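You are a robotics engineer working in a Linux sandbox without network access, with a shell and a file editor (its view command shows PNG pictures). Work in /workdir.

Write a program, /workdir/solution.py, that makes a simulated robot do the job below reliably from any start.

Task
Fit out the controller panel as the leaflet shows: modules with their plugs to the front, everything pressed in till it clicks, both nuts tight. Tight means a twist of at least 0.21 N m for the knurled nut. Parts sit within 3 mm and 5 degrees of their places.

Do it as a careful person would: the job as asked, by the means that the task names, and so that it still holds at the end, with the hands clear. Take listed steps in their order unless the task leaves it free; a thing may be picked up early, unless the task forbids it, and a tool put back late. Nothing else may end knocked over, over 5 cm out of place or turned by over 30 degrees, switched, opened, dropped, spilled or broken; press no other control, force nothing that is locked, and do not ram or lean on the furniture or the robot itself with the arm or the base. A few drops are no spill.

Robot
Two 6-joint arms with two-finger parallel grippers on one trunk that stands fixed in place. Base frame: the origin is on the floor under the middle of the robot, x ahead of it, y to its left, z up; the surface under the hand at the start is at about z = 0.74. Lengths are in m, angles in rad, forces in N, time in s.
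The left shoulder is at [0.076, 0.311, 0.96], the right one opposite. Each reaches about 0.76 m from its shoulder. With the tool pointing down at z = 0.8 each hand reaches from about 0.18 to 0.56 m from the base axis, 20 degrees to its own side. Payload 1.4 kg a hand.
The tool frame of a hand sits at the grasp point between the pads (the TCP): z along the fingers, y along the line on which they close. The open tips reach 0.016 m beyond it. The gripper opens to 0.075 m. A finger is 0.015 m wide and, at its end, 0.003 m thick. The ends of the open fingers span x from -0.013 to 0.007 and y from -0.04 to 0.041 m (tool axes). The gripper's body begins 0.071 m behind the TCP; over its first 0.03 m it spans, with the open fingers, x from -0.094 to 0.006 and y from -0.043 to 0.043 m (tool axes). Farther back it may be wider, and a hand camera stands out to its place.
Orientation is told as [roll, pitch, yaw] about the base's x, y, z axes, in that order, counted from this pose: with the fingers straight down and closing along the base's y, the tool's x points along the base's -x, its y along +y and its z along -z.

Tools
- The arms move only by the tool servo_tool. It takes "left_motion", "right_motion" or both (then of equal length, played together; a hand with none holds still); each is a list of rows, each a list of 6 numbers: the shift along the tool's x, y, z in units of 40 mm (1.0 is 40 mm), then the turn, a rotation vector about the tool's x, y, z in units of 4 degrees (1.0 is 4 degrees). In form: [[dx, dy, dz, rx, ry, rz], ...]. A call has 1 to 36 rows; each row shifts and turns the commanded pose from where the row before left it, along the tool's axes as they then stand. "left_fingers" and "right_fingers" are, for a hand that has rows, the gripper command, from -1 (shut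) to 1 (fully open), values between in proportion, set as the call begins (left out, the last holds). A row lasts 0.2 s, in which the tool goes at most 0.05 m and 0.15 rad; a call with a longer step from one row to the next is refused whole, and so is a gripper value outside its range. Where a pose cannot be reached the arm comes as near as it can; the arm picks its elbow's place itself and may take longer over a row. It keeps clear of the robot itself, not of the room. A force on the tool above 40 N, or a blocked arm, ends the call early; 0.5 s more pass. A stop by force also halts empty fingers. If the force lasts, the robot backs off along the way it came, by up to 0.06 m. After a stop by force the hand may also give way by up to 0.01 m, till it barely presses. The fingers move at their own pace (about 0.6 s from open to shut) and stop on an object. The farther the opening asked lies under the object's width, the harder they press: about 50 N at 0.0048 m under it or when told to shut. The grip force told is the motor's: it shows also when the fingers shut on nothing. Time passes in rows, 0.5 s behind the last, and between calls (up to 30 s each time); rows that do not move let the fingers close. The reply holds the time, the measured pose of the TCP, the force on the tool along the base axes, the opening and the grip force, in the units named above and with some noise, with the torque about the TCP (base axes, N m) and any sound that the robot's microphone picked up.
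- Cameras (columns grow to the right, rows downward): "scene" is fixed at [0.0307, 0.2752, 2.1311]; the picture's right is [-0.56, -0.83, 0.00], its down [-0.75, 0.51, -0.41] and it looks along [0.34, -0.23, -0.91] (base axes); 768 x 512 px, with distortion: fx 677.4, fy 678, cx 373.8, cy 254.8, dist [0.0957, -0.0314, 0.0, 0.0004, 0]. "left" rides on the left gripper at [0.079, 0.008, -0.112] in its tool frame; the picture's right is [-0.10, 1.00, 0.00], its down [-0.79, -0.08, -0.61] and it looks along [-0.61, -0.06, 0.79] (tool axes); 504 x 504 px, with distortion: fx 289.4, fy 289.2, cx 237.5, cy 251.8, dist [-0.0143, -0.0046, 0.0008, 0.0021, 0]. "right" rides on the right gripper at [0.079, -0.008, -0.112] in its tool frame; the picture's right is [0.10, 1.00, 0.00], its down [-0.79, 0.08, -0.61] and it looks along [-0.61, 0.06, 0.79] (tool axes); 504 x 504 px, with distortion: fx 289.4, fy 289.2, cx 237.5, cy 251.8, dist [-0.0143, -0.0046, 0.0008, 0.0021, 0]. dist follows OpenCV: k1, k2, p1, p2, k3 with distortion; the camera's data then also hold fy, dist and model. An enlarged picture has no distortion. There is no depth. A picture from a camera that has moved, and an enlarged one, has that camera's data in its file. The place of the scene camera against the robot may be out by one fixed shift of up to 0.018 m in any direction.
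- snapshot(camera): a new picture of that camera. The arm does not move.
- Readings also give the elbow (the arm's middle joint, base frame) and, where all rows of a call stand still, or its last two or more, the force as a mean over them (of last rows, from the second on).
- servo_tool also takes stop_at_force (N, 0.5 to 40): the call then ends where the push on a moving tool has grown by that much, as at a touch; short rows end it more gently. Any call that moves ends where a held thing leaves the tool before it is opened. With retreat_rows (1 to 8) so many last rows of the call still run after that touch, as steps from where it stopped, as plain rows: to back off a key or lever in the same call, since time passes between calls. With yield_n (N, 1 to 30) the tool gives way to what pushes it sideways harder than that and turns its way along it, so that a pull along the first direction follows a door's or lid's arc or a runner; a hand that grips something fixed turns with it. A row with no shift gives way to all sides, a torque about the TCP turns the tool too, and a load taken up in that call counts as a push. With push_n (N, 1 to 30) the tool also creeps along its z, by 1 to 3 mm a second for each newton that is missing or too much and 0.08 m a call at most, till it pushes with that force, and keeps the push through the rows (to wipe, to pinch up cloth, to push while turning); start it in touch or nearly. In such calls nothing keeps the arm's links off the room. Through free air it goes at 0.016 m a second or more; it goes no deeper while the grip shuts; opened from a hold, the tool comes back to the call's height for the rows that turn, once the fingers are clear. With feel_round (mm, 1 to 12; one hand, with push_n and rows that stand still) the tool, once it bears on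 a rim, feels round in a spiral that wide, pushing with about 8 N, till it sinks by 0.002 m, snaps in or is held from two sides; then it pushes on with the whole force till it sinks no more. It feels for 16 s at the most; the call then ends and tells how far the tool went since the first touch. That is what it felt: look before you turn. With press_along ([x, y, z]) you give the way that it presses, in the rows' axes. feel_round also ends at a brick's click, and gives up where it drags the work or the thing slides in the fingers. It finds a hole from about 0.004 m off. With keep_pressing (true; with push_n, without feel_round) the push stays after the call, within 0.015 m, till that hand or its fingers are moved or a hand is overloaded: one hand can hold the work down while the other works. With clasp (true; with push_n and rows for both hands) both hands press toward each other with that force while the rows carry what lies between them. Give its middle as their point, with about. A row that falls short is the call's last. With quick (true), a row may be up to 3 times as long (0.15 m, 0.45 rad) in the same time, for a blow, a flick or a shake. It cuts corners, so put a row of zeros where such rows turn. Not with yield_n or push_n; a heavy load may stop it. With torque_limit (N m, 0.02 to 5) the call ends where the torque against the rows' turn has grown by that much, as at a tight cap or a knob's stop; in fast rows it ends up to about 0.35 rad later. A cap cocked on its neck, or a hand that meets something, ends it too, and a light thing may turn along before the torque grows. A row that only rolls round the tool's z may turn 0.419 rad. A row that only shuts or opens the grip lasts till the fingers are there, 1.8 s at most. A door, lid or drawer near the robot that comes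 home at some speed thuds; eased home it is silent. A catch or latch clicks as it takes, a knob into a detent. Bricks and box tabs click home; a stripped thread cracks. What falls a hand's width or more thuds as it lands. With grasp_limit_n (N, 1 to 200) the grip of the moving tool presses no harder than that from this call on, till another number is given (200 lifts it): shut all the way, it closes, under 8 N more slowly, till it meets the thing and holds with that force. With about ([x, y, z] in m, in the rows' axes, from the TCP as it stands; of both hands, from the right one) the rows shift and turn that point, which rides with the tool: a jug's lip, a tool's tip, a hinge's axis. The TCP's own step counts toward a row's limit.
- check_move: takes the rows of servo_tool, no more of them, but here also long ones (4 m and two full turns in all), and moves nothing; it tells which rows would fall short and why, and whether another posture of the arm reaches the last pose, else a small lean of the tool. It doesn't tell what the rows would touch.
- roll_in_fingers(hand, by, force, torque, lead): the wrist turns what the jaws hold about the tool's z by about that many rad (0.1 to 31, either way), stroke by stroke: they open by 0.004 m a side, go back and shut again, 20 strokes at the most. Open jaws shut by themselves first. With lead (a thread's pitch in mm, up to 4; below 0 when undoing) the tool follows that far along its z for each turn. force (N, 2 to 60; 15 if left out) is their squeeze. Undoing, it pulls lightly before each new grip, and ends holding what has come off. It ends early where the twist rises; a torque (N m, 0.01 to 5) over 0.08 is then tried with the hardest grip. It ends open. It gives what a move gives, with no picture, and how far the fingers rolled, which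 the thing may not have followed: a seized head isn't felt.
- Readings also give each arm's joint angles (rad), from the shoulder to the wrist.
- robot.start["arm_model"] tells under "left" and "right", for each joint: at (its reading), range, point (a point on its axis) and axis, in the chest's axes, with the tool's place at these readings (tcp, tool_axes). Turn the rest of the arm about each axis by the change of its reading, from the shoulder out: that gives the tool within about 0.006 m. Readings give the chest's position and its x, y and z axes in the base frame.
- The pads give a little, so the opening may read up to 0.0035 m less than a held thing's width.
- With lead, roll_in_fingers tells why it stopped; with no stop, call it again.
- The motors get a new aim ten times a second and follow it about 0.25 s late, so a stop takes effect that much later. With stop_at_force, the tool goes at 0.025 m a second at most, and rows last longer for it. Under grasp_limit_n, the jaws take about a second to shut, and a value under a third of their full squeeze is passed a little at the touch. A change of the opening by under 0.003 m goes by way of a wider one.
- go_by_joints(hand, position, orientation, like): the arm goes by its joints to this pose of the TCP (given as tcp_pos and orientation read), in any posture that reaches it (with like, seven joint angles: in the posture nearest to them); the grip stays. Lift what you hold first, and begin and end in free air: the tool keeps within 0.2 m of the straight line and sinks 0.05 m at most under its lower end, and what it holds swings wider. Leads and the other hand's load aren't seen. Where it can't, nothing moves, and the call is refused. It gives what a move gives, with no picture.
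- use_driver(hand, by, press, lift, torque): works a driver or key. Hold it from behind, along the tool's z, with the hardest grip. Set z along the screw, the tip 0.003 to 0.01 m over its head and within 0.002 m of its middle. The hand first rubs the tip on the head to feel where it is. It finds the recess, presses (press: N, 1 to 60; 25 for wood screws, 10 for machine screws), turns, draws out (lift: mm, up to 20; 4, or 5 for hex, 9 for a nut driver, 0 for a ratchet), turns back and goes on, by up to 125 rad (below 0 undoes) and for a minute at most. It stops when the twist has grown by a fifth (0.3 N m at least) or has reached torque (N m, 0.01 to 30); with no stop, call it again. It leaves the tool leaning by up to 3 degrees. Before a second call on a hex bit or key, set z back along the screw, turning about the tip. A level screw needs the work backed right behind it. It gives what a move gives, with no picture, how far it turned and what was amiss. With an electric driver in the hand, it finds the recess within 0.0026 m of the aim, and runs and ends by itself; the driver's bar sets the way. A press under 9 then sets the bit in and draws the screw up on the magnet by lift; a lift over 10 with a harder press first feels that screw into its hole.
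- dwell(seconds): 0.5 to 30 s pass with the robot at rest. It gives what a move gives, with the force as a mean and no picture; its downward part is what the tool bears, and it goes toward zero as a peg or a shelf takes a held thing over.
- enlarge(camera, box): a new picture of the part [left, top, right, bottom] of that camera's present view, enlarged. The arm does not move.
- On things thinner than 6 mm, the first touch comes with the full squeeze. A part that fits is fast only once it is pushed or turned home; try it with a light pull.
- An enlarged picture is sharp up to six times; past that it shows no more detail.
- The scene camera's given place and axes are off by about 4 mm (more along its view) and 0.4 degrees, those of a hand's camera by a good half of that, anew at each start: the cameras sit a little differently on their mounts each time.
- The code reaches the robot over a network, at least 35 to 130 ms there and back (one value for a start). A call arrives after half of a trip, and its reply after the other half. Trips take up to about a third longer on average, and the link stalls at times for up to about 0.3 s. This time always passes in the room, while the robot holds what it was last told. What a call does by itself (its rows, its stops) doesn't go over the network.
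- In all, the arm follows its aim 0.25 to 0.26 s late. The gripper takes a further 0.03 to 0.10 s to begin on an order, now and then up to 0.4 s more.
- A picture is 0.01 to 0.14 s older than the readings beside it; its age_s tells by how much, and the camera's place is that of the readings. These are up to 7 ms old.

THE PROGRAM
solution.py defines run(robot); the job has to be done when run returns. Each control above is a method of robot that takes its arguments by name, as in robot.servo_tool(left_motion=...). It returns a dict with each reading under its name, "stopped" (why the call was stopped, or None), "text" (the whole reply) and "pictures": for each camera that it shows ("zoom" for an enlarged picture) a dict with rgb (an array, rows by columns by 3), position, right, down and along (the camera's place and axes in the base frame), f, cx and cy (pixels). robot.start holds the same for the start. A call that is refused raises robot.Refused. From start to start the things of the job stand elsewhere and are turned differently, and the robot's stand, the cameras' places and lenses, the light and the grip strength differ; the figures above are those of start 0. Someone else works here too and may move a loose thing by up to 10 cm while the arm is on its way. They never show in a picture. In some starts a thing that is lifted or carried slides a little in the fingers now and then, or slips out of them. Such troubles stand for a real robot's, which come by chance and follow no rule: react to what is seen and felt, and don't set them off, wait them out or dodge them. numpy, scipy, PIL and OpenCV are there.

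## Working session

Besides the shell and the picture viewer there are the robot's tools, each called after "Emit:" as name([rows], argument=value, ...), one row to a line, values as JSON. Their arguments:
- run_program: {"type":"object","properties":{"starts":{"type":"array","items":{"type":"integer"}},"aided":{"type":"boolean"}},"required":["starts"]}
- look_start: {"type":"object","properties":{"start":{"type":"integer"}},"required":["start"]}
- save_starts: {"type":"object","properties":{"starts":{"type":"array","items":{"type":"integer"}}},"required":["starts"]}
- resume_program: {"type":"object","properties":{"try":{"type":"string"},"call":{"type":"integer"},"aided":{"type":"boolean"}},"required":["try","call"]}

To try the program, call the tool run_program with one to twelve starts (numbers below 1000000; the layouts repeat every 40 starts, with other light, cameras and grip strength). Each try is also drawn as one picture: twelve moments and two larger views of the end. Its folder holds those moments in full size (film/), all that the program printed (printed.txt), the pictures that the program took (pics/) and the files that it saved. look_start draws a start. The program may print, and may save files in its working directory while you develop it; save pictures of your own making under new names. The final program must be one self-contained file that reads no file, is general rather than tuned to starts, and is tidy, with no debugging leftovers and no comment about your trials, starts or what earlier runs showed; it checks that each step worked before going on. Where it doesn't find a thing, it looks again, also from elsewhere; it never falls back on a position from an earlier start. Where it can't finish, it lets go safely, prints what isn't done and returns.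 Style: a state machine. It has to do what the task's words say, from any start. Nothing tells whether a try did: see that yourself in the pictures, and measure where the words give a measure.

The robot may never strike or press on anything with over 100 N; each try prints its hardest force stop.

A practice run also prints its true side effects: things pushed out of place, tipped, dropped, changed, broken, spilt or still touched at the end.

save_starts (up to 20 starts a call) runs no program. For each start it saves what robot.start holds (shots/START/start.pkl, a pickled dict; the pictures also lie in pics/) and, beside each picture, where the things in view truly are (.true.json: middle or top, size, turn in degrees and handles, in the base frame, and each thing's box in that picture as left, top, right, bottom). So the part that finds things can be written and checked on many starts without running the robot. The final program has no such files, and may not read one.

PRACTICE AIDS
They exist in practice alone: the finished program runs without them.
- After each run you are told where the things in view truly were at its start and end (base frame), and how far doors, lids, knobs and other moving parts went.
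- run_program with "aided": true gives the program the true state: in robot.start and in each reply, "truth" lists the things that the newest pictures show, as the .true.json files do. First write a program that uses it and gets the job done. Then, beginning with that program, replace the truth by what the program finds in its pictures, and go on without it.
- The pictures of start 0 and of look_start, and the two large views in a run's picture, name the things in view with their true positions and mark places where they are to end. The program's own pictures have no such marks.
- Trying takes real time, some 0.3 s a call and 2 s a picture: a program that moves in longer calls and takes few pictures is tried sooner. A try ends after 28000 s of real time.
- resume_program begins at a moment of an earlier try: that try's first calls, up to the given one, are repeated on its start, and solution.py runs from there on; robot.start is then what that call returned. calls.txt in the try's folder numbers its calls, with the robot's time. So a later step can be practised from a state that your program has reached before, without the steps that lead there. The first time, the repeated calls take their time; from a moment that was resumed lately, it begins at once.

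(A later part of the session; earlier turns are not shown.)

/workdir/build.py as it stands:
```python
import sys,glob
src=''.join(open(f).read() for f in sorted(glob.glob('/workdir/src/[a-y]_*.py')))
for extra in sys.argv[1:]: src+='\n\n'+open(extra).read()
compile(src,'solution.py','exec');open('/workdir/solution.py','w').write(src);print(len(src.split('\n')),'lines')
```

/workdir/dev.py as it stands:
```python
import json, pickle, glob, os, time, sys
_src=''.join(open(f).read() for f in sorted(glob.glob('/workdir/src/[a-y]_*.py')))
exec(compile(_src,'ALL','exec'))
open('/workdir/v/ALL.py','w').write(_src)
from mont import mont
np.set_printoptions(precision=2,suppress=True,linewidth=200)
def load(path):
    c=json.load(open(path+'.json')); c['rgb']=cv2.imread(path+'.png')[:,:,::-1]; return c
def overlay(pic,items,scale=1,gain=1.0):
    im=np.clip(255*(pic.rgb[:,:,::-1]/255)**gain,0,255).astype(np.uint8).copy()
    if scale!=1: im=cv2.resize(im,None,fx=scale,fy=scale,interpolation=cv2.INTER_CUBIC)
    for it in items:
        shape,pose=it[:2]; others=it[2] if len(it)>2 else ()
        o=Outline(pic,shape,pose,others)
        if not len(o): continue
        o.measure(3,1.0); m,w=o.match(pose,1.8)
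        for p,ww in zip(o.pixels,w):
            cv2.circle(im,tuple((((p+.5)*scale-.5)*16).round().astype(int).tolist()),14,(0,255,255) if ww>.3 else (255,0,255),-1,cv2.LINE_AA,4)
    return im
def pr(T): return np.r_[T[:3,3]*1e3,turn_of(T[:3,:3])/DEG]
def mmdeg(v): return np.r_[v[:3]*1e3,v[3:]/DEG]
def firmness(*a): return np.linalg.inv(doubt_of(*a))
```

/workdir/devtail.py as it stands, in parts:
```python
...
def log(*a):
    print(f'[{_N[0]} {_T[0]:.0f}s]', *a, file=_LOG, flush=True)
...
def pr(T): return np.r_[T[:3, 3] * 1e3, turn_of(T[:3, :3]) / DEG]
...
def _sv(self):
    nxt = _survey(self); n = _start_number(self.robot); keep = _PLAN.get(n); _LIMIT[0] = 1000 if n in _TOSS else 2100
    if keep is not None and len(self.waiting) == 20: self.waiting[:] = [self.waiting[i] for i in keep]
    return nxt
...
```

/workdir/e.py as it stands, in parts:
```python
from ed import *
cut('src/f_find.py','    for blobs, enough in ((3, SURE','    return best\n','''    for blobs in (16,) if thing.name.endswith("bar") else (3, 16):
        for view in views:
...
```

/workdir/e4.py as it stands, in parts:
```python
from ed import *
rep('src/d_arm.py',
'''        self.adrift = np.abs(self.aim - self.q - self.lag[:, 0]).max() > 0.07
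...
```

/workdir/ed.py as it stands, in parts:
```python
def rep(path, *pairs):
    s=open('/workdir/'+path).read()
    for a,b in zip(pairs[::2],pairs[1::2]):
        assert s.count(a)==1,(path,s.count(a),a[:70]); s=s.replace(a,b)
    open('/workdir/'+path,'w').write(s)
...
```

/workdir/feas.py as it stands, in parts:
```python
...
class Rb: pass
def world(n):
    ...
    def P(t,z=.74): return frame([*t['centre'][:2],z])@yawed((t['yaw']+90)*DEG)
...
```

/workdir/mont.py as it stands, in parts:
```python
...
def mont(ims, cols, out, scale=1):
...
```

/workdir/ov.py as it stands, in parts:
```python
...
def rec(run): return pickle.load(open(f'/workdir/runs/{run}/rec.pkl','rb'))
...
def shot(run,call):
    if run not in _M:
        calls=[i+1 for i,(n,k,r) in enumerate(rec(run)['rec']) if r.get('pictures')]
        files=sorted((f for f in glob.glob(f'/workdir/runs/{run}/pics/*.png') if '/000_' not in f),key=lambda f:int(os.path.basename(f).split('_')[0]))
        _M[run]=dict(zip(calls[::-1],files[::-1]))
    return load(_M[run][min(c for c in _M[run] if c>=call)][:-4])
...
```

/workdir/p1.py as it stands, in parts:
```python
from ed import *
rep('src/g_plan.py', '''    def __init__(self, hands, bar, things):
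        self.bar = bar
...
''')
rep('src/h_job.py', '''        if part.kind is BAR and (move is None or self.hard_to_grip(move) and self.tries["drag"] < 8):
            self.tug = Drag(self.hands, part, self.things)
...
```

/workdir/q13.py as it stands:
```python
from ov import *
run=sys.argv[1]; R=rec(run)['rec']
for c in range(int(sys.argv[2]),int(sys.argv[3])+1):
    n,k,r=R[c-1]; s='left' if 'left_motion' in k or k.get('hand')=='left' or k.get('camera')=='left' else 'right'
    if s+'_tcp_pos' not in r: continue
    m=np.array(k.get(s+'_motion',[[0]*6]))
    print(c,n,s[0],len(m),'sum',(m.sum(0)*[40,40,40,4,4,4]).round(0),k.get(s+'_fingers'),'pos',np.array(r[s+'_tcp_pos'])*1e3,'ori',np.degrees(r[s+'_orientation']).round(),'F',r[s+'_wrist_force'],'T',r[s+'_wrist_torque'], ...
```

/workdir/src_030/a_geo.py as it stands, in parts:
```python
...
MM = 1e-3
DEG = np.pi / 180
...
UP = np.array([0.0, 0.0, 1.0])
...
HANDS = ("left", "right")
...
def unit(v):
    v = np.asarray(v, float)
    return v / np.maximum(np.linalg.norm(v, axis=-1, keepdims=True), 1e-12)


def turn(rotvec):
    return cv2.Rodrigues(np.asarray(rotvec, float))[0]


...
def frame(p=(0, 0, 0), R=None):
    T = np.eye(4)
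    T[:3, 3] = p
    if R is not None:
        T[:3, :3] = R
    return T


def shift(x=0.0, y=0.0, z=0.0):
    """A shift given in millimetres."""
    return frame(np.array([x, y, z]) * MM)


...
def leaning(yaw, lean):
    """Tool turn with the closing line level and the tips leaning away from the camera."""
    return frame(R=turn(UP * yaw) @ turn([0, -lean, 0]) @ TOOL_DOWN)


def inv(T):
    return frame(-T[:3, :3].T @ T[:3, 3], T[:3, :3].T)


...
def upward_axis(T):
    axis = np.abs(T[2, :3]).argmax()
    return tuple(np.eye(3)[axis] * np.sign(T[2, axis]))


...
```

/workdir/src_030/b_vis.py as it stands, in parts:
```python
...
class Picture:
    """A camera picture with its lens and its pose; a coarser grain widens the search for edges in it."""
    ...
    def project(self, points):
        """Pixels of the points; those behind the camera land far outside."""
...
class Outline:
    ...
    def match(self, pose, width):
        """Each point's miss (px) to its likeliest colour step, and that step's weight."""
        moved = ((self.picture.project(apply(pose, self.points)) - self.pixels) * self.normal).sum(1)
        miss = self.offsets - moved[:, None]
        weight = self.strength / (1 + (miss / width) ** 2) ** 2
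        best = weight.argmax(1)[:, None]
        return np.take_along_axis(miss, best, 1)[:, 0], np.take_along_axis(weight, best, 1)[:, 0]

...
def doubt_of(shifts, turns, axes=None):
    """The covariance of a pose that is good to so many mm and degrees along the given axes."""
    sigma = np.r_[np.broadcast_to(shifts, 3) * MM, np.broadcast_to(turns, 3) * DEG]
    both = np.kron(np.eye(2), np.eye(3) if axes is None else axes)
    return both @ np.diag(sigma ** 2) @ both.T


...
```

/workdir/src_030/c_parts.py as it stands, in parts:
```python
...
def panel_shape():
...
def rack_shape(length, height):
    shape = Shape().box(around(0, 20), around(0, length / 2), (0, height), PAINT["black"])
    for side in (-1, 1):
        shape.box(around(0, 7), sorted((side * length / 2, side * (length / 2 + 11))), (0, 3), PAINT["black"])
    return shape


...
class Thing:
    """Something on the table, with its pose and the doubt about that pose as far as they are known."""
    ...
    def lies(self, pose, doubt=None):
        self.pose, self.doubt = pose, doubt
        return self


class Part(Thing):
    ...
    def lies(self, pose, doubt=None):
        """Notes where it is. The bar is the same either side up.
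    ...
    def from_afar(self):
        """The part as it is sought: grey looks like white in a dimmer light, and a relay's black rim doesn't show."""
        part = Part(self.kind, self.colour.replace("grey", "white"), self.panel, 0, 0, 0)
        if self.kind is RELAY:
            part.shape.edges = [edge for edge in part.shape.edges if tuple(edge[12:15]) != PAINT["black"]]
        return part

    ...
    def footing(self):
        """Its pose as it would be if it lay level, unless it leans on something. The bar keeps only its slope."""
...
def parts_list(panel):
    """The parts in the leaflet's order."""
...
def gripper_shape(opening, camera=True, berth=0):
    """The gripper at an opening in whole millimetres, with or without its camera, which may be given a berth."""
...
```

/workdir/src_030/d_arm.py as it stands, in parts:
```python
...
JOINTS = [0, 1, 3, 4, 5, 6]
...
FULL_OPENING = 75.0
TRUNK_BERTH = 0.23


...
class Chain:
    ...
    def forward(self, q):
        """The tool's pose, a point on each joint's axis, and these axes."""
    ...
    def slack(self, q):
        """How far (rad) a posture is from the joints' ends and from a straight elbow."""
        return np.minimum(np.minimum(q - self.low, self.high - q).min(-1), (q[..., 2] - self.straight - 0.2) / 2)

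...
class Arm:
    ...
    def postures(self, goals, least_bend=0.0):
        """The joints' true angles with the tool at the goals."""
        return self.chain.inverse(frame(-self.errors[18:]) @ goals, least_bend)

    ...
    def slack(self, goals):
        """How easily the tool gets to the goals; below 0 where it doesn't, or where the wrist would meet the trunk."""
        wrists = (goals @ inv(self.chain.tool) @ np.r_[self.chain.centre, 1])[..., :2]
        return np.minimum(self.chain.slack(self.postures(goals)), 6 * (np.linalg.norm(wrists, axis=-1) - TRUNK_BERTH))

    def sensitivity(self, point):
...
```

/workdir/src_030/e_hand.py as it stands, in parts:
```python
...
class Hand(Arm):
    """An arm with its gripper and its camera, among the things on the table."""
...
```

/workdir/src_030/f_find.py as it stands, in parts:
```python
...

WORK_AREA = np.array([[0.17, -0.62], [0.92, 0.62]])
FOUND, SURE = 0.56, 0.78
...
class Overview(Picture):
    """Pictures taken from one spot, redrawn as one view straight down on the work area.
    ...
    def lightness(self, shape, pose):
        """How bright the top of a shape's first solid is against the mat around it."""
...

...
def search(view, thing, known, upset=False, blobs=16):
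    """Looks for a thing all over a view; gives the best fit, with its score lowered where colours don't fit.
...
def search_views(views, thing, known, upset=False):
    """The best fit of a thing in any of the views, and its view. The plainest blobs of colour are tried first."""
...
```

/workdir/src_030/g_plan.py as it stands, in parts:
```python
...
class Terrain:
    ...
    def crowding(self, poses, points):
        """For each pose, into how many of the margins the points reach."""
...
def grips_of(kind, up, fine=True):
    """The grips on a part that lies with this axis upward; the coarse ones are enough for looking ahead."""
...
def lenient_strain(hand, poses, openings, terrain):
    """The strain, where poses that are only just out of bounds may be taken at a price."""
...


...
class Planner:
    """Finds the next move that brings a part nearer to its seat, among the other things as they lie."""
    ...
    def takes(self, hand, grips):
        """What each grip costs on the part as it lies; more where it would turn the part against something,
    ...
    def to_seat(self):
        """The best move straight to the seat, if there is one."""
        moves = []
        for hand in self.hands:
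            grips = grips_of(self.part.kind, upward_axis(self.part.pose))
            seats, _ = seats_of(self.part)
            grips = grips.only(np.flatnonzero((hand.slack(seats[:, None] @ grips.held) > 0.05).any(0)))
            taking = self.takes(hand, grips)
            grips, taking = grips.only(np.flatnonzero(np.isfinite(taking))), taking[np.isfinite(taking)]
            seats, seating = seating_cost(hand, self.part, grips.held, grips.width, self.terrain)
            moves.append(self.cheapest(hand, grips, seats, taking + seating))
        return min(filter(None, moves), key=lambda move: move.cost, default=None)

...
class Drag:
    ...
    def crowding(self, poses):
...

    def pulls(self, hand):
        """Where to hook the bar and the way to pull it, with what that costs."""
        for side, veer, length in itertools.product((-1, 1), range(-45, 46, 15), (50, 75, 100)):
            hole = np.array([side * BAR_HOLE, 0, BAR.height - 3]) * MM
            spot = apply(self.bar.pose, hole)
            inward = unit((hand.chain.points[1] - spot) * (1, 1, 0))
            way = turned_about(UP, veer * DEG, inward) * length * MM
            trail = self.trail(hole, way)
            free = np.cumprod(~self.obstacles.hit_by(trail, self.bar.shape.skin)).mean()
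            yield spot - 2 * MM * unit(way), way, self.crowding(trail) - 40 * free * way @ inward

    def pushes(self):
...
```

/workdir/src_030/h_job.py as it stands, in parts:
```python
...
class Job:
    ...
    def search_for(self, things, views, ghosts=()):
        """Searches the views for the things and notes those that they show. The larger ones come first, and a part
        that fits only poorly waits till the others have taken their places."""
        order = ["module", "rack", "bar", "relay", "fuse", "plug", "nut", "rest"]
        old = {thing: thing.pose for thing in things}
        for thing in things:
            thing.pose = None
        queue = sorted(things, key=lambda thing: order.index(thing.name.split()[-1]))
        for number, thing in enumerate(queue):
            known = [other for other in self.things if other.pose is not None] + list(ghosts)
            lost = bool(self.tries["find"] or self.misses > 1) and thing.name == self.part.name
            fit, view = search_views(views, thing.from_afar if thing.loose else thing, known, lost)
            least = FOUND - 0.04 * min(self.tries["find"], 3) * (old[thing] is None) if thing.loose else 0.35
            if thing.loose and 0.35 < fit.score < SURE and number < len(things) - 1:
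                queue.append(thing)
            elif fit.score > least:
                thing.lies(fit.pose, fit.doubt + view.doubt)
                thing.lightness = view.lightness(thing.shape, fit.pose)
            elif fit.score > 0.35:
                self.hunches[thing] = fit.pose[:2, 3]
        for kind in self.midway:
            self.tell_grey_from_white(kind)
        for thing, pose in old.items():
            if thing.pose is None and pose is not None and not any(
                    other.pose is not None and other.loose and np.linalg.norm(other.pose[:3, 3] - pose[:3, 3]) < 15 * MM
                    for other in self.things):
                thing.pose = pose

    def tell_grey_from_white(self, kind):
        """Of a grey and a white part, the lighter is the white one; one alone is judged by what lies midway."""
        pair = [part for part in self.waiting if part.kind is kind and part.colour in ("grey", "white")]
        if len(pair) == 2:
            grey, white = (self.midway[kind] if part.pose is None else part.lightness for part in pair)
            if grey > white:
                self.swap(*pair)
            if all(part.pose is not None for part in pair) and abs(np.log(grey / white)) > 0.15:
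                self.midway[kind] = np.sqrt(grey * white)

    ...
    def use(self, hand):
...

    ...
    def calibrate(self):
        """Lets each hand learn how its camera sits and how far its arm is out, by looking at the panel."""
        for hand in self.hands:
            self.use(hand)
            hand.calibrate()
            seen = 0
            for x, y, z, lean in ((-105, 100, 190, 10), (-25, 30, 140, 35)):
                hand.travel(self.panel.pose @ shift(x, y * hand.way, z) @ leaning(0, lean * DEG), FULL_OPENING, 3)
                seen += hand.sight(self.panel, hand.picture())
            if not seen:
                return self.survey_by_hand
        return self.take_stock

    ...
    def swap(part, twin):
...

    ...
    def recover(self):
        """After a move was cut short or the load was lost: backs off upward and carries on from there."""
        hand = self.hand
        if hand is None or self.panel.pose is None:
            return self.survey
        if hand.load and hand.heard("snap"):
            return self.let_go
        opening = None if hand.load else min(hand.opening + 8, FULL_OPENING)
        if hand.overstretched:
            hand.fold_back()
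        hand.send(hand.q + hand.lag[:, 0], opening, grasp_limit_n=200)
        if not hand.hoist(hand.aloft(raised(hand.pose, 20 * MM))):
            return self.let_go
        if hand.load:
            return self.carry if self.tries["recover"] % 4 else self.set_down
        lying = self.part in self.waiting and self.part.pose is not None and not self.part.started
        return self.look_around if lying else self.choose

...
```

```bash
cd /workdir; head -75 runs/030_start165/log.txt | grep -v "search \(yellow\|red\|blue\|teal\|orange\|green\|brass\)" | sed 's/  */ /g' | cut -c1-230 | head -48
```

```text
[0 0s] == survey 
[9 7s] == calibrate 
[11 10s] fit#0 ? 0.95/117 d [ 0.2 -0.6 -2.4 0.1 0.2 -0.1] prior [2.5 2.5 2.5 0.2 0.2 0.2] post [0.3 0.6 0.4 0.2 0.2 0.2] 0.2s
[13 12s] fit#1 ? 0.94/128 d [ 0.3 -0.1 0.1 -0.1 -0.1 0.1] prior [0.4 0.6 0.4 0.2 0.2 0.2] post [0.3 0.4 0.3 0.1 0.1 0.1] 0.1s
[15 18s] fit#2 panel 0.91/507 d [-11.9 -30.5 7.5 -1.8 -1.3 -2.8] prior [28.8 25.8 21.5 3. 3.6 3.2] post [0.2 0.2 0.3 0.1 0.2 0.1] 0.4s
[17 21s] fit#3 panel 0.91/700 d [ 3.5 2.3 -0.5 0.4 -0.2 -0. ] prior [3.7 3.4 2.4 0.6 0.6 0.3] post [0.1 0. 0.1 0.1 0.1 0. ] 0.0s
[20 27s] fit#4 ? 0.97/119 d [-2.6 0.5 0.4 0. -0.1 0. ] prior [2.5 2.5 2.5 0.2 0.2 0.2] post [0.3 0.6 0.4 0.2 0.2 0.2] 0.2s
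[22 29s] fit#5 ? 0.96/131 d [-0.2 -0.1 -0.3 0. 0.1 -0.1] prior [0.4 0.6 0.4 0.2 0.2 0.2] post [0.3 0.4 0.4 0.1 0.1 0.2] 0.1s
[23 35s] TROUBLE the arm was held up
[23 35s] == recover 
[26 39s] == choose 
[26 39s] == find grey module
[28 42s] fit#6 panel 0.91/282 d [ 10.4 -27.5 5. -1.8 -3. -1.3] prior [36.3 29.6 27.5 3. 3.7 3.2] post [0.8 0.9 1.1 0.2 0.3 0.2] 0.2s
[32 46s] fit#7 panel 0.95/249 d [ 2.7 -0.4 -3.1 -0.1 -0.3 0.1] prior [4. 4.4 4.6 0.5 0.6 0.4] post [0.5 0.8 0.8 0.2 0.2 0.1] 0.0s
[36 48s] fit#8 panel 0.92/102 d [ 1.5 2.7 0.8 0.2 -0.2 0.1] prior [3.5 2.9 2.2 0.3 0.5 0.3] post [0.8 0.9 1.2 0.3 0.3 0.3] 0.0s
[41 58s] fit#9 panel 0.89/295 d [-1.1 -2.4 1. -0.3 0.1 -0.1] prior [8.1 7.5 6.7 0.8 0.9 0.8] post [0.6 0.5 0.8 0.2 0.2 0.2] 0.0s
[45 61s] fit#10 panel 0.86/375 d [ 2. 5.8 -0.4 0.3 -0.2 0.3] prior [4.1 5.3 2.9 0.4 0.4 0.7] post [0.3 0.4 0.6 0.2 0.2 0.1] 0.0s
[49 64s] fit#11 panel 0.92/181 d [-0.8 1.4 0.1 0.1 -0.1 -0.1] prior [2.6 1.9 1.8 0.3 0.4 0.2] post [0.5 0.4 0.7 0.2 0.2 0.2] 0.0s
[59 69s] search white module 0.86 v5/7 76 [666. 334. 740.] up [ 0. 1. 100.] L1.97
[59 69s] search white module 0.89 v4/7 63 [565. 262. 740.] up [ -0. 0. 100.] L1.52
[59 69s] search tin bar 0.96 v1/7 135 [ 677. -239. 747.] up [ 2. -3. 100.] L1.36
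[59 69s] search white plug 0.66 v3/7 19 [489. 303. 740.] up [ 0. 0. 100.] L2.13
[59 69s] search white plug 0.66 v3/7 19 [489. 303. 740.] up [ 0. 0. 100.] L2.13
[59 69s] search white plug 0.66 v3/7 19 [489. 303. 740.] up [ 0. 0. 100.] L2.13
[59 69s] search white plug 0.23 v6/7 22 [ 685. -557. 740.] up [ -0. -0. 100.] L1.06
[59 69s] plug rack None | fuse rack None | rest None | grey module [565. 262. 740. 0. 0. -16.] | grey plug None | blue plug None | red plug None
[59 69s] cpu 112s
[59 69s] == tour grey module
[61 106s] fit#12 panel 0.90/498 d [-1.5 -3.3 -1.3 -0.2 0.2 0.2] prior [7. 7.2 4.9 0.8 0.8 0.8] post [0.3 0.1 0.4 0.1 0.2 0.1] 0.0s
[63 106s] search plug rack 0.00
[63 106s] search fuse rack 0.48 v0/1 73 [ 574. -210. 740.] up [ 0. 0. 100.] L0.61
[63 106s] search white plug 0.39 v0/1 32 [505. 141. 769.] up [ 8. 99. -11.] L0.65
[63 106s] search rest 0.22 v0/1 102 [806. -94. 740.] up [ 0. -0. 100.] L0.87
[63 106s] search white plug 0.39 v0/1 32 [505. 141. 769.] up [ 8. 99. -11.] L0.65
[66 126s] fit#13 panel 0.92/435 d [-2.2 3.6 0.6 0.2 0.1 0. ] prior [6.9 7.5 5.2 0.8 0.8 0.9] post [0.3 0.2 0.5 0.2 0.2 0.1] 0.1s
[68 126s] search plug rack 0.61 v0/1 138 [488. 341. 740.] up [ -0. 0. 100.] L0.90
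[68 126s] search white plug 0.59 v0/1 29 [521. 45. 758.] up [ 2. 1. 100.] L0.66
[68 126s] search rest 0.41 v0/1 35 [ 669. -218. 740.] up [ 0. -0. 100.] L0.66
[68 126s] search white plug 0.59 v0/1 29 [521. 45. 758.] up [ 2. 1. 100.] L0.66
[68 126s] grey module [565. 262. 740. 0. 0. -16.]
[68 126s] cpu 18s
[68 126s] == choose grey module
[68 126s] == plan grey module
[68 126s] grey module left lean 35 from -16 to 0 tip [ 0. 0. 44.] skew 0 seat dz 0 cost 0.4
[68 126s] == approach grey module
[72 147s] fit#14 grey module 0.99/85 d [-1.2 3. -0.2 0.3 0.3 -0.1] prior [7.1 6.6 4.3 1. 1.1 2.2] post [0.4 0.4 0.5 0.3 0.4 0.4] 0.0s
[72 147s] == pick grey module
[74 149s] fit#15 grey module 0.99/182 d [-0.1 0.1 0.3 0.1 -0.2 0.1] prior [4.4 4.6 1.4 0.7 0.7 1.1] post [0.1 0.1 0.1 0.1 0.1 0.2] 0.0s
```

```bash
cd /workdir; cat > tbody.py <<'E'
from feas import *
r,panel,parts,things=world(9); H={s:Hand(r,s,things) for s in HANDS}
bad=[];good=[]
for f in sorted(glob.glob('runs/0[12]*_start*/rec.pkl')+glob.glob('runs/030_start*/rec.pkl')):
    if int(f[5:8])<19: continue
    try: d=pickle.load(open(f,'rb'))
    except Exception: continue
    for n,k,rp in d['rec']:
        if n!='servo_tool': continue
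        s='left' if 'left_motion' in k else 'right'; c=H[s].chain
        q=np.array(rp[s+'_joint angles'])[JOINTS]; T,P,A=c.forward(q); w=(T@inv(c.tool)@np.r_[c.centre,1])[:3]
        row=(np.linalg.norm(w[:2]),np.linalg.norm((w-c.points[0])[:2]),w[2],np.linalg.norm(w-P[1]),q[2],q[3],q[0]*H[s].way)
        (bad if "robot's body" in rp['text'] else good).append(row+(f[5:-8],))
seen=set()
for b in bad:
    key=tuple(np.round(b[:4],2))
    if key not in seen: seen.add(key); print(np.array(b[:7]),b[7])
G=np.array([g[:7] for g in good]); print(len(G)); print(np.percentile(G,[0,.02,.1,1],axis=0)); print(c.points[:2],c.high,c.straight)
E
timeout 500 python tbody.py | tail -32
```

```text
[ 0.18  0.3   0.89  0.29  2.21  0.41 -1.17] 021_start15
[ 0.18  0.3   0.88  0.29  2.21  0.41 -1.17] 021_start15
[ 0.18  0.29  0.88  0.28  2.23  0.41 -1.17] 021_start15
[ 0.19  0.33  1.01  0.31  2.22  0.07 -1.16] 021_start15
[ 0.19  0.33  1.    0.31  2.21  0.02 -1.16] 021_start15
[ 0.34  0.18  0.9   0.17  2.97 -0.96 -0.27] 030_start9
[ 0.34  0.18  0.91  0.17  2.97 -0.95 -0.27] 030_start9
[ 0.36  0.25  0.91  0.24  2.65 -0.55 -0.37] 030_start9
[0.26 0.22 1.01 0.21 2.47 0.58 0.77] 030_start9
[0.23 0.08 1.1  0.15 2.58 0.99 1.57] 030_start9
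[ 0.23  0.44  1.03  0.42  1.21  1.4  -1.23] 030_start9
[ 0.18  0.14  1.12  0.2   2.44  0.8  -1.42] 030_start9
32864
[[ 0.18  0.08  0.84  0.15  0.3  -1.34 -1.69]
 [ 0.18  0.18  0.84  0.17  0.37 -1.25 -1.68]
 [ 0.18  0.22  0.85  0.2   0.45 -1.05 -1.68]
 [ 0.27  0.23  0.88  0.24  0.6  -0.68 -1.52]]
[[0.06 0.3  0.92]
 [0.08 0.31 0.96]] [3.02 2.06 3.05 1.54 3.11 2.06] 0.23999501001963397
```

```bash
cd /workdir; python q13.py 030_start165 22 26 | cut -c1-200; cat > t14.py <<'E'
from feas import *
r,panel,parts,things=world(14); H=[Hand(r,s,things) for s in HANDS]
for p in parts[:4]: p.pose=p.goal
m=parts[4]; rng=np.random.default_rng(0)
def lying(x,y,yaw,roll):
    R=turn(UP*yaw*DEG)@turn([roll*DEG,0,0]); return frame(np.array([x,y,.754])-R@[0,0,.032],R)
for x,y in ((.711,.065),(.70,0),(.75,.065),(.70,.12),(.75,-.03),(.79,.05)):
    out=''
    for yaw in range(0,360,45):
        m.lies(lying(x,y,yaw-33,90),doubt_of(2,2)); P=Planner(H,m,things,[]); best=np.inf; len_=np.inf
        g=grips_of(m.kind,upward_axis(m.pose))
        for h in H:
            best=min(best,P.takes(h,g).min()); len_=min(len_,lenient_strain(h,m.footing@g.entry,g.span+8,P.terrain).min())
        out+=f' {best:.1f}/{len_:.1f}'
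    print(x,y,out)
E
timeout 500 python t14.py
```

```text
23 servo_tool r 28 sum [-24. 746.  -2.  -8. -10. -86.] 1.0 pos [493.6 -43.  931.4] ori [  2. -14.  -1.] F [-6.2, -4.2, -3.3] T [0.24, -0.37, 0.01] q [0.52 1.03 0.   0.47 1.42 1.66 0.52] None 
24 servo_tool r 1 sum [-18.  11.  -2.  -3.  -5.   1.] 1.0 pos [506.2 -37.7 939.1] ori [  4. -17.  -1.] F [0.3, 0.2, -1.7] T [0.12, -0.2, -0.05] q [0.52 1.04 0.   0.42 1.39 1.66 0.52] None 
25 servo_tool r 8 sum [-21.  10. -27.  -5.  -9.   1.] None pos [505.5 -37.8 955.6] ori [  7. -22.  -2.] F [9.2, 6.1, 2.9] T [-0.04, 0.07, -0.03] q [0.52 0.82 0.   0.78 1.15 1.66 0.52] None 
26 go_by_joints r 1 sum [0 0 0 0 0 0] None pos [504.9 -36.7 955.3] ori [  7. -22.  -2.] F [4.6, 2.7, 1.0] T [-0.03, 0.03, 0.05] q [0.52 0.82 0.   0.78 1.15 1.66 0.52] None 
0.711 0.065  inf/inf inf/inf inf/inf inf/inf inf/inf inf/inf inf/inf inf/inf
0.7 0  inf/inf inf/inf inf/inf inf/inf inf/inf inf/inf inf/inf inf/inf
0.75 0.065  inf/inf inf/inf inf/inf inf/inf inf/inf inf/inf inf/inf inf/inf
0.7 0.12  inf/inf 6.0/1.4 6.1/2.2 inf/7.3 inf/inf 4.7/1.2 6.9/2.0 inf/inf
0.75 -0.03  inf/inf inf/inf inf/inf inf/inf inf/inf inf/inf inf/inf inf/inf
0.79 0.05  inf/inf inf/inf inf/inf inf/inf inf/inf inf/inf inf/inf inf/inf
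```

```bash
cd /workdir; python - <<'E'
import glob,re
n=0;runs=0
for f in sorted(glob.glob('runs/0[123]*_start*/log.txt')):
    k=int(f[5:8])
    if k<16: continue
    T=open(f).read()
    if 'DROP' in T: continue
    runs+='fitted tin bar' in T or 'GIVING' in T
    L=T.split('\n'); st=''
    for i,l in enumerate(L):
        if '== ' in l: st=l.split('== ')[1]
        if 'TROUBLE the part slipped' in l:
            name=' '.join(st.split()[1:]); row=re.search(r'row (\d+)',L[i-1]); nxt=next((x for x in L[i:] if re.search(name+r' \[',x)),'')
            end=next((x for x in L[i:] if '== fitted' in x or 'GIVING' in x),'?')
            t0=int(re.match(r'\[\d+ (\d+)',l)[1]); t1=re.match(r'\[\d+ (\d+)',end)
            p=re.search(name+r' \[([^\]]*)',nxt)
            print(f[5:-8].replace('start',''),st.split()[0],name.split()[-1],'r'+(row[1] if row else '?'),' '.join(p[1].replace('.','').split()[:3]) if p else '-', 'GIVEUP' if 'GIVING' in end else '',int(t1[1])-t0 if t1 else '?',end=' | '); n+=1
print('\n',n,runs)
E
```

```text
016_11 pick nut r? 349 -111 740  303 | 016_18 hover bar r7 682 -291 743  151 | 018_1 hover nut r9 592 -324 740  300 | 018_11 pick nut r7 366 -243 740  308 | 018_12 hover module r1 726 319 754 GIVEUP 286 | 018_12 pick module r5 - GIVEUP 278 | 018_8 pick module r? 566 325 740  61 | 018_8 pick nut r? 548 -307 740  256 | 027_161 hover bar r10 630 -309 744  73 | 027_172 hover module r? -  ? | 027_174 pick module r5 625 59 751  ? | 029_174 set_down nut r8 719 -240 740  403 | 029_89 set_down nut r10 355 -250 740  373 | 030_172 hover module r9 711 227 754  265 | 030_172 set_down module r9 368 -129 768  169 | 030_179 pick nut r? 566 -375 754  46 | 
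 16 66
```

```bash
cd /workdir; grep -h "panel \[" runs/0{27,29,30}_start*/log.txt | grep -o "panel \[[^]]*" | tr -d '[' | awk '{print int($2),int($3)}' | sort -n | sed -n '1p;2p;$p' | tr '\n' ';'; grep -h "panel \[" runs/0{27,29,30}_start*/log.txt | grep -o "panel \[[^]]*" | tr -d '[' | awk '{print int($3)}' | sort -n | sed -n '1p;$p' | tr '\n' ';'; cat > t15.py <<'E'
from feas import *
r,panel,parts,things=world(14); H=[Hand(r,s,things) for s in HANDS]
for p in ((-105,100,190,10),(-125,100,180,10),(-130,110,180,12),(-25,30,140,35),(-35,30,140,35),(-90,0,135,20),(-90,-98,135,20)):
    print(p,[np.array([h.slack(frame((x,y,.74))@shift(p[0],p[1]*(h.way if p[1]>0 else 1),p[2])@leaning(0,p[3]*DEG)) for x,y in((.555,.03),(.574,.03),(.595,.05),(.595,.01))]) for h in H])
E
python t15.py
```

```text
557 32;557 32;589 16;5;41;(-105, 100, 190, 10) [array([0.36, 0.3 , 0.24, 0.15]), array([ 0.25,  0.16, -0.1 ,  0.08])]
(-125, 100, 180, 10) [array([0.45, 0.39, 0.35, 0.28]), array([0.35, 0.28, 0.11, 0.24])]
(-130, 110, 180, 12) [array([0.51, 0.45, 0.41, 0.35]), array([0.41, 0.35, 0.22, 0.32])]
(-25, 30, 140, 35) [array([0.44, 0.38, 0.35, 0.25]), array([ 0.3 ,  0.22, -0.1 ,  0.19])]
(-35, 30, 140, 35) [array([0.47, 0.42, 0.39, 0.3 ]), array([0.34, 0.27, 0.06, 0.24])]
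(-90, 0, 135, 20) [array([0.37, 0.3 , 0.27, 0.13]), array([ 0.18,  0.06, -0.1 ,  0.  ])]
(-90, -98, 135, 20) [array([-0.1, -0.1, -0.1, -0.1]), array([0.45, 0.39, 0.27, 0.36])]
```

```bash
cd /workdir; python - <<'E'
from ed import *
rep('src/h_job.py','((-105, 100, 190, 10), (-25, 30, 140, 35))','((-130, 110, 180, 12), (-35, 30, 140, 35))',
'''        for hand in self.hands:
            self.use(hand)
            hand.calibrate()
            seen = 0
''','''        for hand in self.hands:
            hand.calibrate()
        for hand in self.hands:
            self.use(hand)
            seen = 0
''',
'''            lost = bool(self.tries["find"] or self.misses > 1) and thing.name == self.part.name
            fit, view = search_views(views, thing.from_afar if thing.loose else thing, known, lost)
''','''            sought = thing.from_afar if thing.loose else thing
            lost = bool(self.tries["find"] or self.misses > 1) and sought.name == self.part.from_afar.name
            fit, view = search_views(views, sought, known, lost)
''',
'''                thing.lightness = view.lightness(thing.shape, fit.pose)
''','''                thing.lightness = view.lightness(thing.shape, fit.pose) if fit.score > 0.65 else None
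''',
'''        """Of a grey and a white part, the lighter is the white one; one alone is judged by what lies midway."""
        pair = [part for part in self.waiting if part.kind is kind and part.colour in ("grey", "white")]
        if len(pair) == 2:
            grey, white = (self.midway[kind] if part.pose is None else part.lightness for part in pair)
            if grey > white:
                self.swap(*pair)
            if all(part.pose is not None for part in pair) and abs(np.log(grey / white)) > 0.15:
''','''        """Of a grey and a white part, the lighter is the white one.
        Where only one was plainly seen, it is judged by what lies midway."""
        pair = [part for part in self.waiting if part.kind is kind and part.colour in ("grey", "white")]
        if len(pair) == 2:
            seen = [None if part.pose is None else part.lightness for part in pair]
            grey, white = (lightness or self.midway[kind] for lightness in seen)
            if grey > white:
                self.swap(*pair)
            if all(seen) and abs(np.log(grey / white)) > 0.15:
''',
'''        if hand.load:
            return self.carry if''','''        if self.part is None:
            return self.calibrate if self.tries["calibrate"] < 2 else self.take_stock
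        if hand.load:
            return self.carry if''')
rep('src/d_arm.py','TRUNK_BERTH = 0.23\n','TRUNK_BERTH, SHOULDER_BERTH = 0.23, 0.19\n',
'''below 0 where it doesn't, or where the wrist would meet the trunk."""
        wrists = (goals @ inv(self.chain.tool) @ np.r_[self.chain.centre, 1])[..., :2]
        return np.minimum(self.chain.slack(self.postures(goals)), 6 * (np.linalg.norm(wrists, axis=-1) - TRUNK_BERTH))
''','''below 0 where it doesn't, or where the wrist would meet the robot."""
        wrists = (goals @ inv(self.chain.tool) @ np.r_[self.chain.centre, 1])[..., :3]
        room = np.minimum(np.linalg.norm(wrists[..., :2], axis=-1) - TRUNK_BERTH,
                          np.linalg.norm(wrists - self.chain.points[1], axis=-1) - SHOULDER_BERTH)
        return np.minimum(self.chain.slack(self.postures(goals)), 6 * room)
''')
rep('src/f_find.py','[[0.17, -0.62]','[[0.23, -0.62]')
rep('src/g_plan.py','''        """Where to hook the bar and the way to pull it, with what that costs."""''','''        """Where to hook the bar and the way to pull it, with what that costs. It is kept off the robot."""''',
'''            yield spot - 2 * MM * unit(way), way, self.crowding(trail) - 40 * free * way @ inward
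''','''            cost = self.crowding(trail) - 40 * free * way @ inward
            yield spot - 2 * MM * unit(way), way, cost if np.linalg.norm((spot + way)[:2]) > 0.45 else np.inf
''')
E
grep -h "tug " runs/0{22,23,24,25,26,27,29,30}_start*/log.txt | grep "hooked True" | sed 's/.*bar \[//' | awk '{printf "%d,%d ", $1,$2}' | cut -c1-900; grep -n "self.options\|min(options" src/g_plan.py
```

```text
667,-144 558,172 560,178 640,-251 619,-268 561,-329 562,-329 679,-288 637,-258 630,-250 611,-238 624,-229 498,301 664,-262 655,-209 633,-232 685,-271 664,-288 665,-295 666,-297 670,-233 680,-267 725,-247 723,-247 704,-282 693,-217 685,-236 702,-216 671,-269 661,-254 630,-309 673,-279 656,-257 696,-234 715,-237 715,-237 725,-229 727,-220 698,-208 705,-201 781,-218 693,-265 716,-215 701,-243 694,-278 722,-217 336,-227 
327:        self.cost, self.hand, self.spot, self.way, self.tool = min(options, key=lambda option: option[0])grep: runs/024_start*/log.txt: No such file or directory
grep: runs/025_start*/log.txt: No such file or directory
grep: runs/026_start*/log.txt: No such file or directory
```

```bash
cd /workdir; cat hv.py; sed -n 1,40p ht.py
```

```text
from ov import *
def views(run):
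    V=pickle.load(open(f'/workdir/runs/{run}/views.pkl','rb'))
    for v in V['views']:
        v['pics']=[Picture(shot(run,c),v['pose']) for c in v['calls']]
    return V
if __name__=='__main__':
    run=sys.argv[1];V=views(run);ims=[]
    for v in V['views']:
        print(v['side'],v['spot'],v['ok'],v['pose'][:3,3].round(3),np.degrees(np.arccos(-v['pose'][2,2])).round(),np.sqrt(np.diag(v['doubt'])).round(4),v['calls'])
        ims.append(v['pics'][0].rgb[:,:,::-1].astype(np.uint8).copy())
    mont(ims,4,'/workdir/v/a.png',.8)
"""replay take_stock on the collected views"""
from hs import *
class Rb:
    Refused=ValueError
    def __init__(s,run):
        s.run=run; s.R=rec(run); s.start=dict(s.R['start']); s.start['pictures']={c:load(f'runs/{run}/pics/000_{c}') for c in ('left','right','scene')}
        s.i=next(i for i,(n,k,r) in enumerate(s.R['rec']) if n=='snapshot' and k['camera']=='scene')
    def snapshot(s,camera): s.i+=1; return {'pictures':{'scene':shot(s.run,s.i)}}
    def enlarge(s,camera,box): s.i+=1; return {'pictures':{'zoom':shot(s.run,s.i)}}
def job(s,pick=(0,1,2,4,5,6)):
    run=f'028_start{s}';V=views(run);j=Job(Rb(run))
    for h in j.hands: h.parked=True
    j.scene_fix=V['fix'];j.panel.lies(V['panel'],doubt_of(.15,.07))
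    return j,V,overviews(V,pick)+[j.scene_view()]
_sv=search_views
LOG=[]
def _logged(views,thing,known,upset=False):
    f,v=_sv(views,thing,known,upset);LOG.append((thing.name,f,views.index(v) if v else -1));return f,v
import dev; dev.search_views=_logged
if __name__=='__main__':
  for s in map(int,sys.argv[1:]):
    j,V,O=job(s);tr=truth(s);j.all_views=lambda:O;LOG.clear()
    t=time.time();j.take_stock();out=[]
    for th in j.things[1:]:
        e=err(V,tr,th,th.pose);f=[(f,i) for n,f,i in LOG if f.pose is not None and th.pose is not None and np.linalg.norm(f.pose[:3,3]-th.pose[:3,3])<5e-3]
        nm=''.join(w[0] for w in th.name.split())
        out.append(f'{th.name} NONE' if th.pose is None else f'{nm}{f[-1][0].score*100:.0f}v{f[-1][1]}'+(f' BAD({e:.0f})' if e>4 else '')+(f'L{th.lightness:.2f}' if th.name[:5] in('grey ','white') else '')+(str(th.pose[:2,3].round(2)) if 'nut' in nm or nm=='bn' else ''))
    print(s,f'{time.time()-t:.0f}s',len(LOG),' '.join(out),flush=True)
```

```bash
cd /workdir; cat > rv.py <<'E'
"""replay the views of a dev run that end at a call"""
from ov import *
def views_at(run,call,n=7):
    R=rec(run); V=[v for v in R['views'] if v['call']<=call][-n:]
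    return [Overview([Picture(shot(run,c),p,1.0 if i==0 or v['tool'] is None else np.sqrt(1/.52)) for i,(c,p) in enumerate(v['pics'])],v['doubt'],None if v['tool'] is None else (gripper_shape(75,False),v['tool'])) for v in V]
if __name__=='__main__':
    run='030_start5'; O=views_at(run,568)
    panel=Thing('panel',panel_shape()); P=parts_list(panel)
    known=[Thing('plug rack',rack_shape(192,9)).lies(frame((.491,.320,.74)))]+[p.lies(frame((.491,y,.743))) for p,y in zip(P[6:10],(.282,.396,.320,.244))]
    for up in (False,True):
        t=time.time(); f,v=search_views(O,P[5].from_afar,known,up); print(f.score,O.index(v),pr(f.pose),v.lightness(P[5].shape,f.pose),time.time()-t)
    ims=[]
    for v in O[3:]:
        c=v.project(np.array([.446,.347,.75])).astype(int); im=overlay(v,[(P[5].shape,f.pose)],4)
        ims.append(cv2.getRectSubPix(im,(300,300),tuple(map(float,c*4))))
    mont(ims,4,'/workdir/v/a.png',1)
E
timeout 500 python rv.py
```

```text
0.5197624537287863 6 [445.64 346.87 740.     0.01   0.02  39.57] 0.7845748493201092 12.839982271194458
0.6463740322170368 6 [446.87 344.72 761.8  169.09  61.36  -0.  ] 0.8287926169102717 45.76048994064331
```

View /workdir/v/a.png

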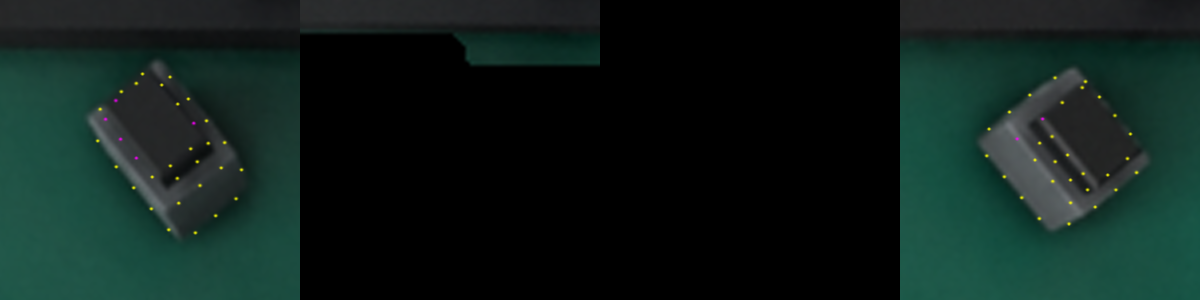

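```bash
cd /workdir; cat > plan.py <<'E'
_PLAN = {9: [17]}; _TOSS = set(_PLAN); _DROPS = set(); _SEED = 3
_BLIND = set(); _BLACK = set()
E
sed -i 's/1000 if n in _TOSS else 2100/1000 if n in _TOSS else 2700/' devtail.py
python build.py starts.py plan.py devtail.py; timeout 400 python fake.py; cp -r src src_031; awk 'length>120{print FILENAME": "FNR": "length}' src/*.py
```

```text
3016 lines
gave up on brass nut
gave up on brass nut
The panel is fitted out.
[1750 2405s] !!!! GIVING UP on brass nut
[1752 2408s] == choose brass nut
[1752 2408s] == finish brass nut
```

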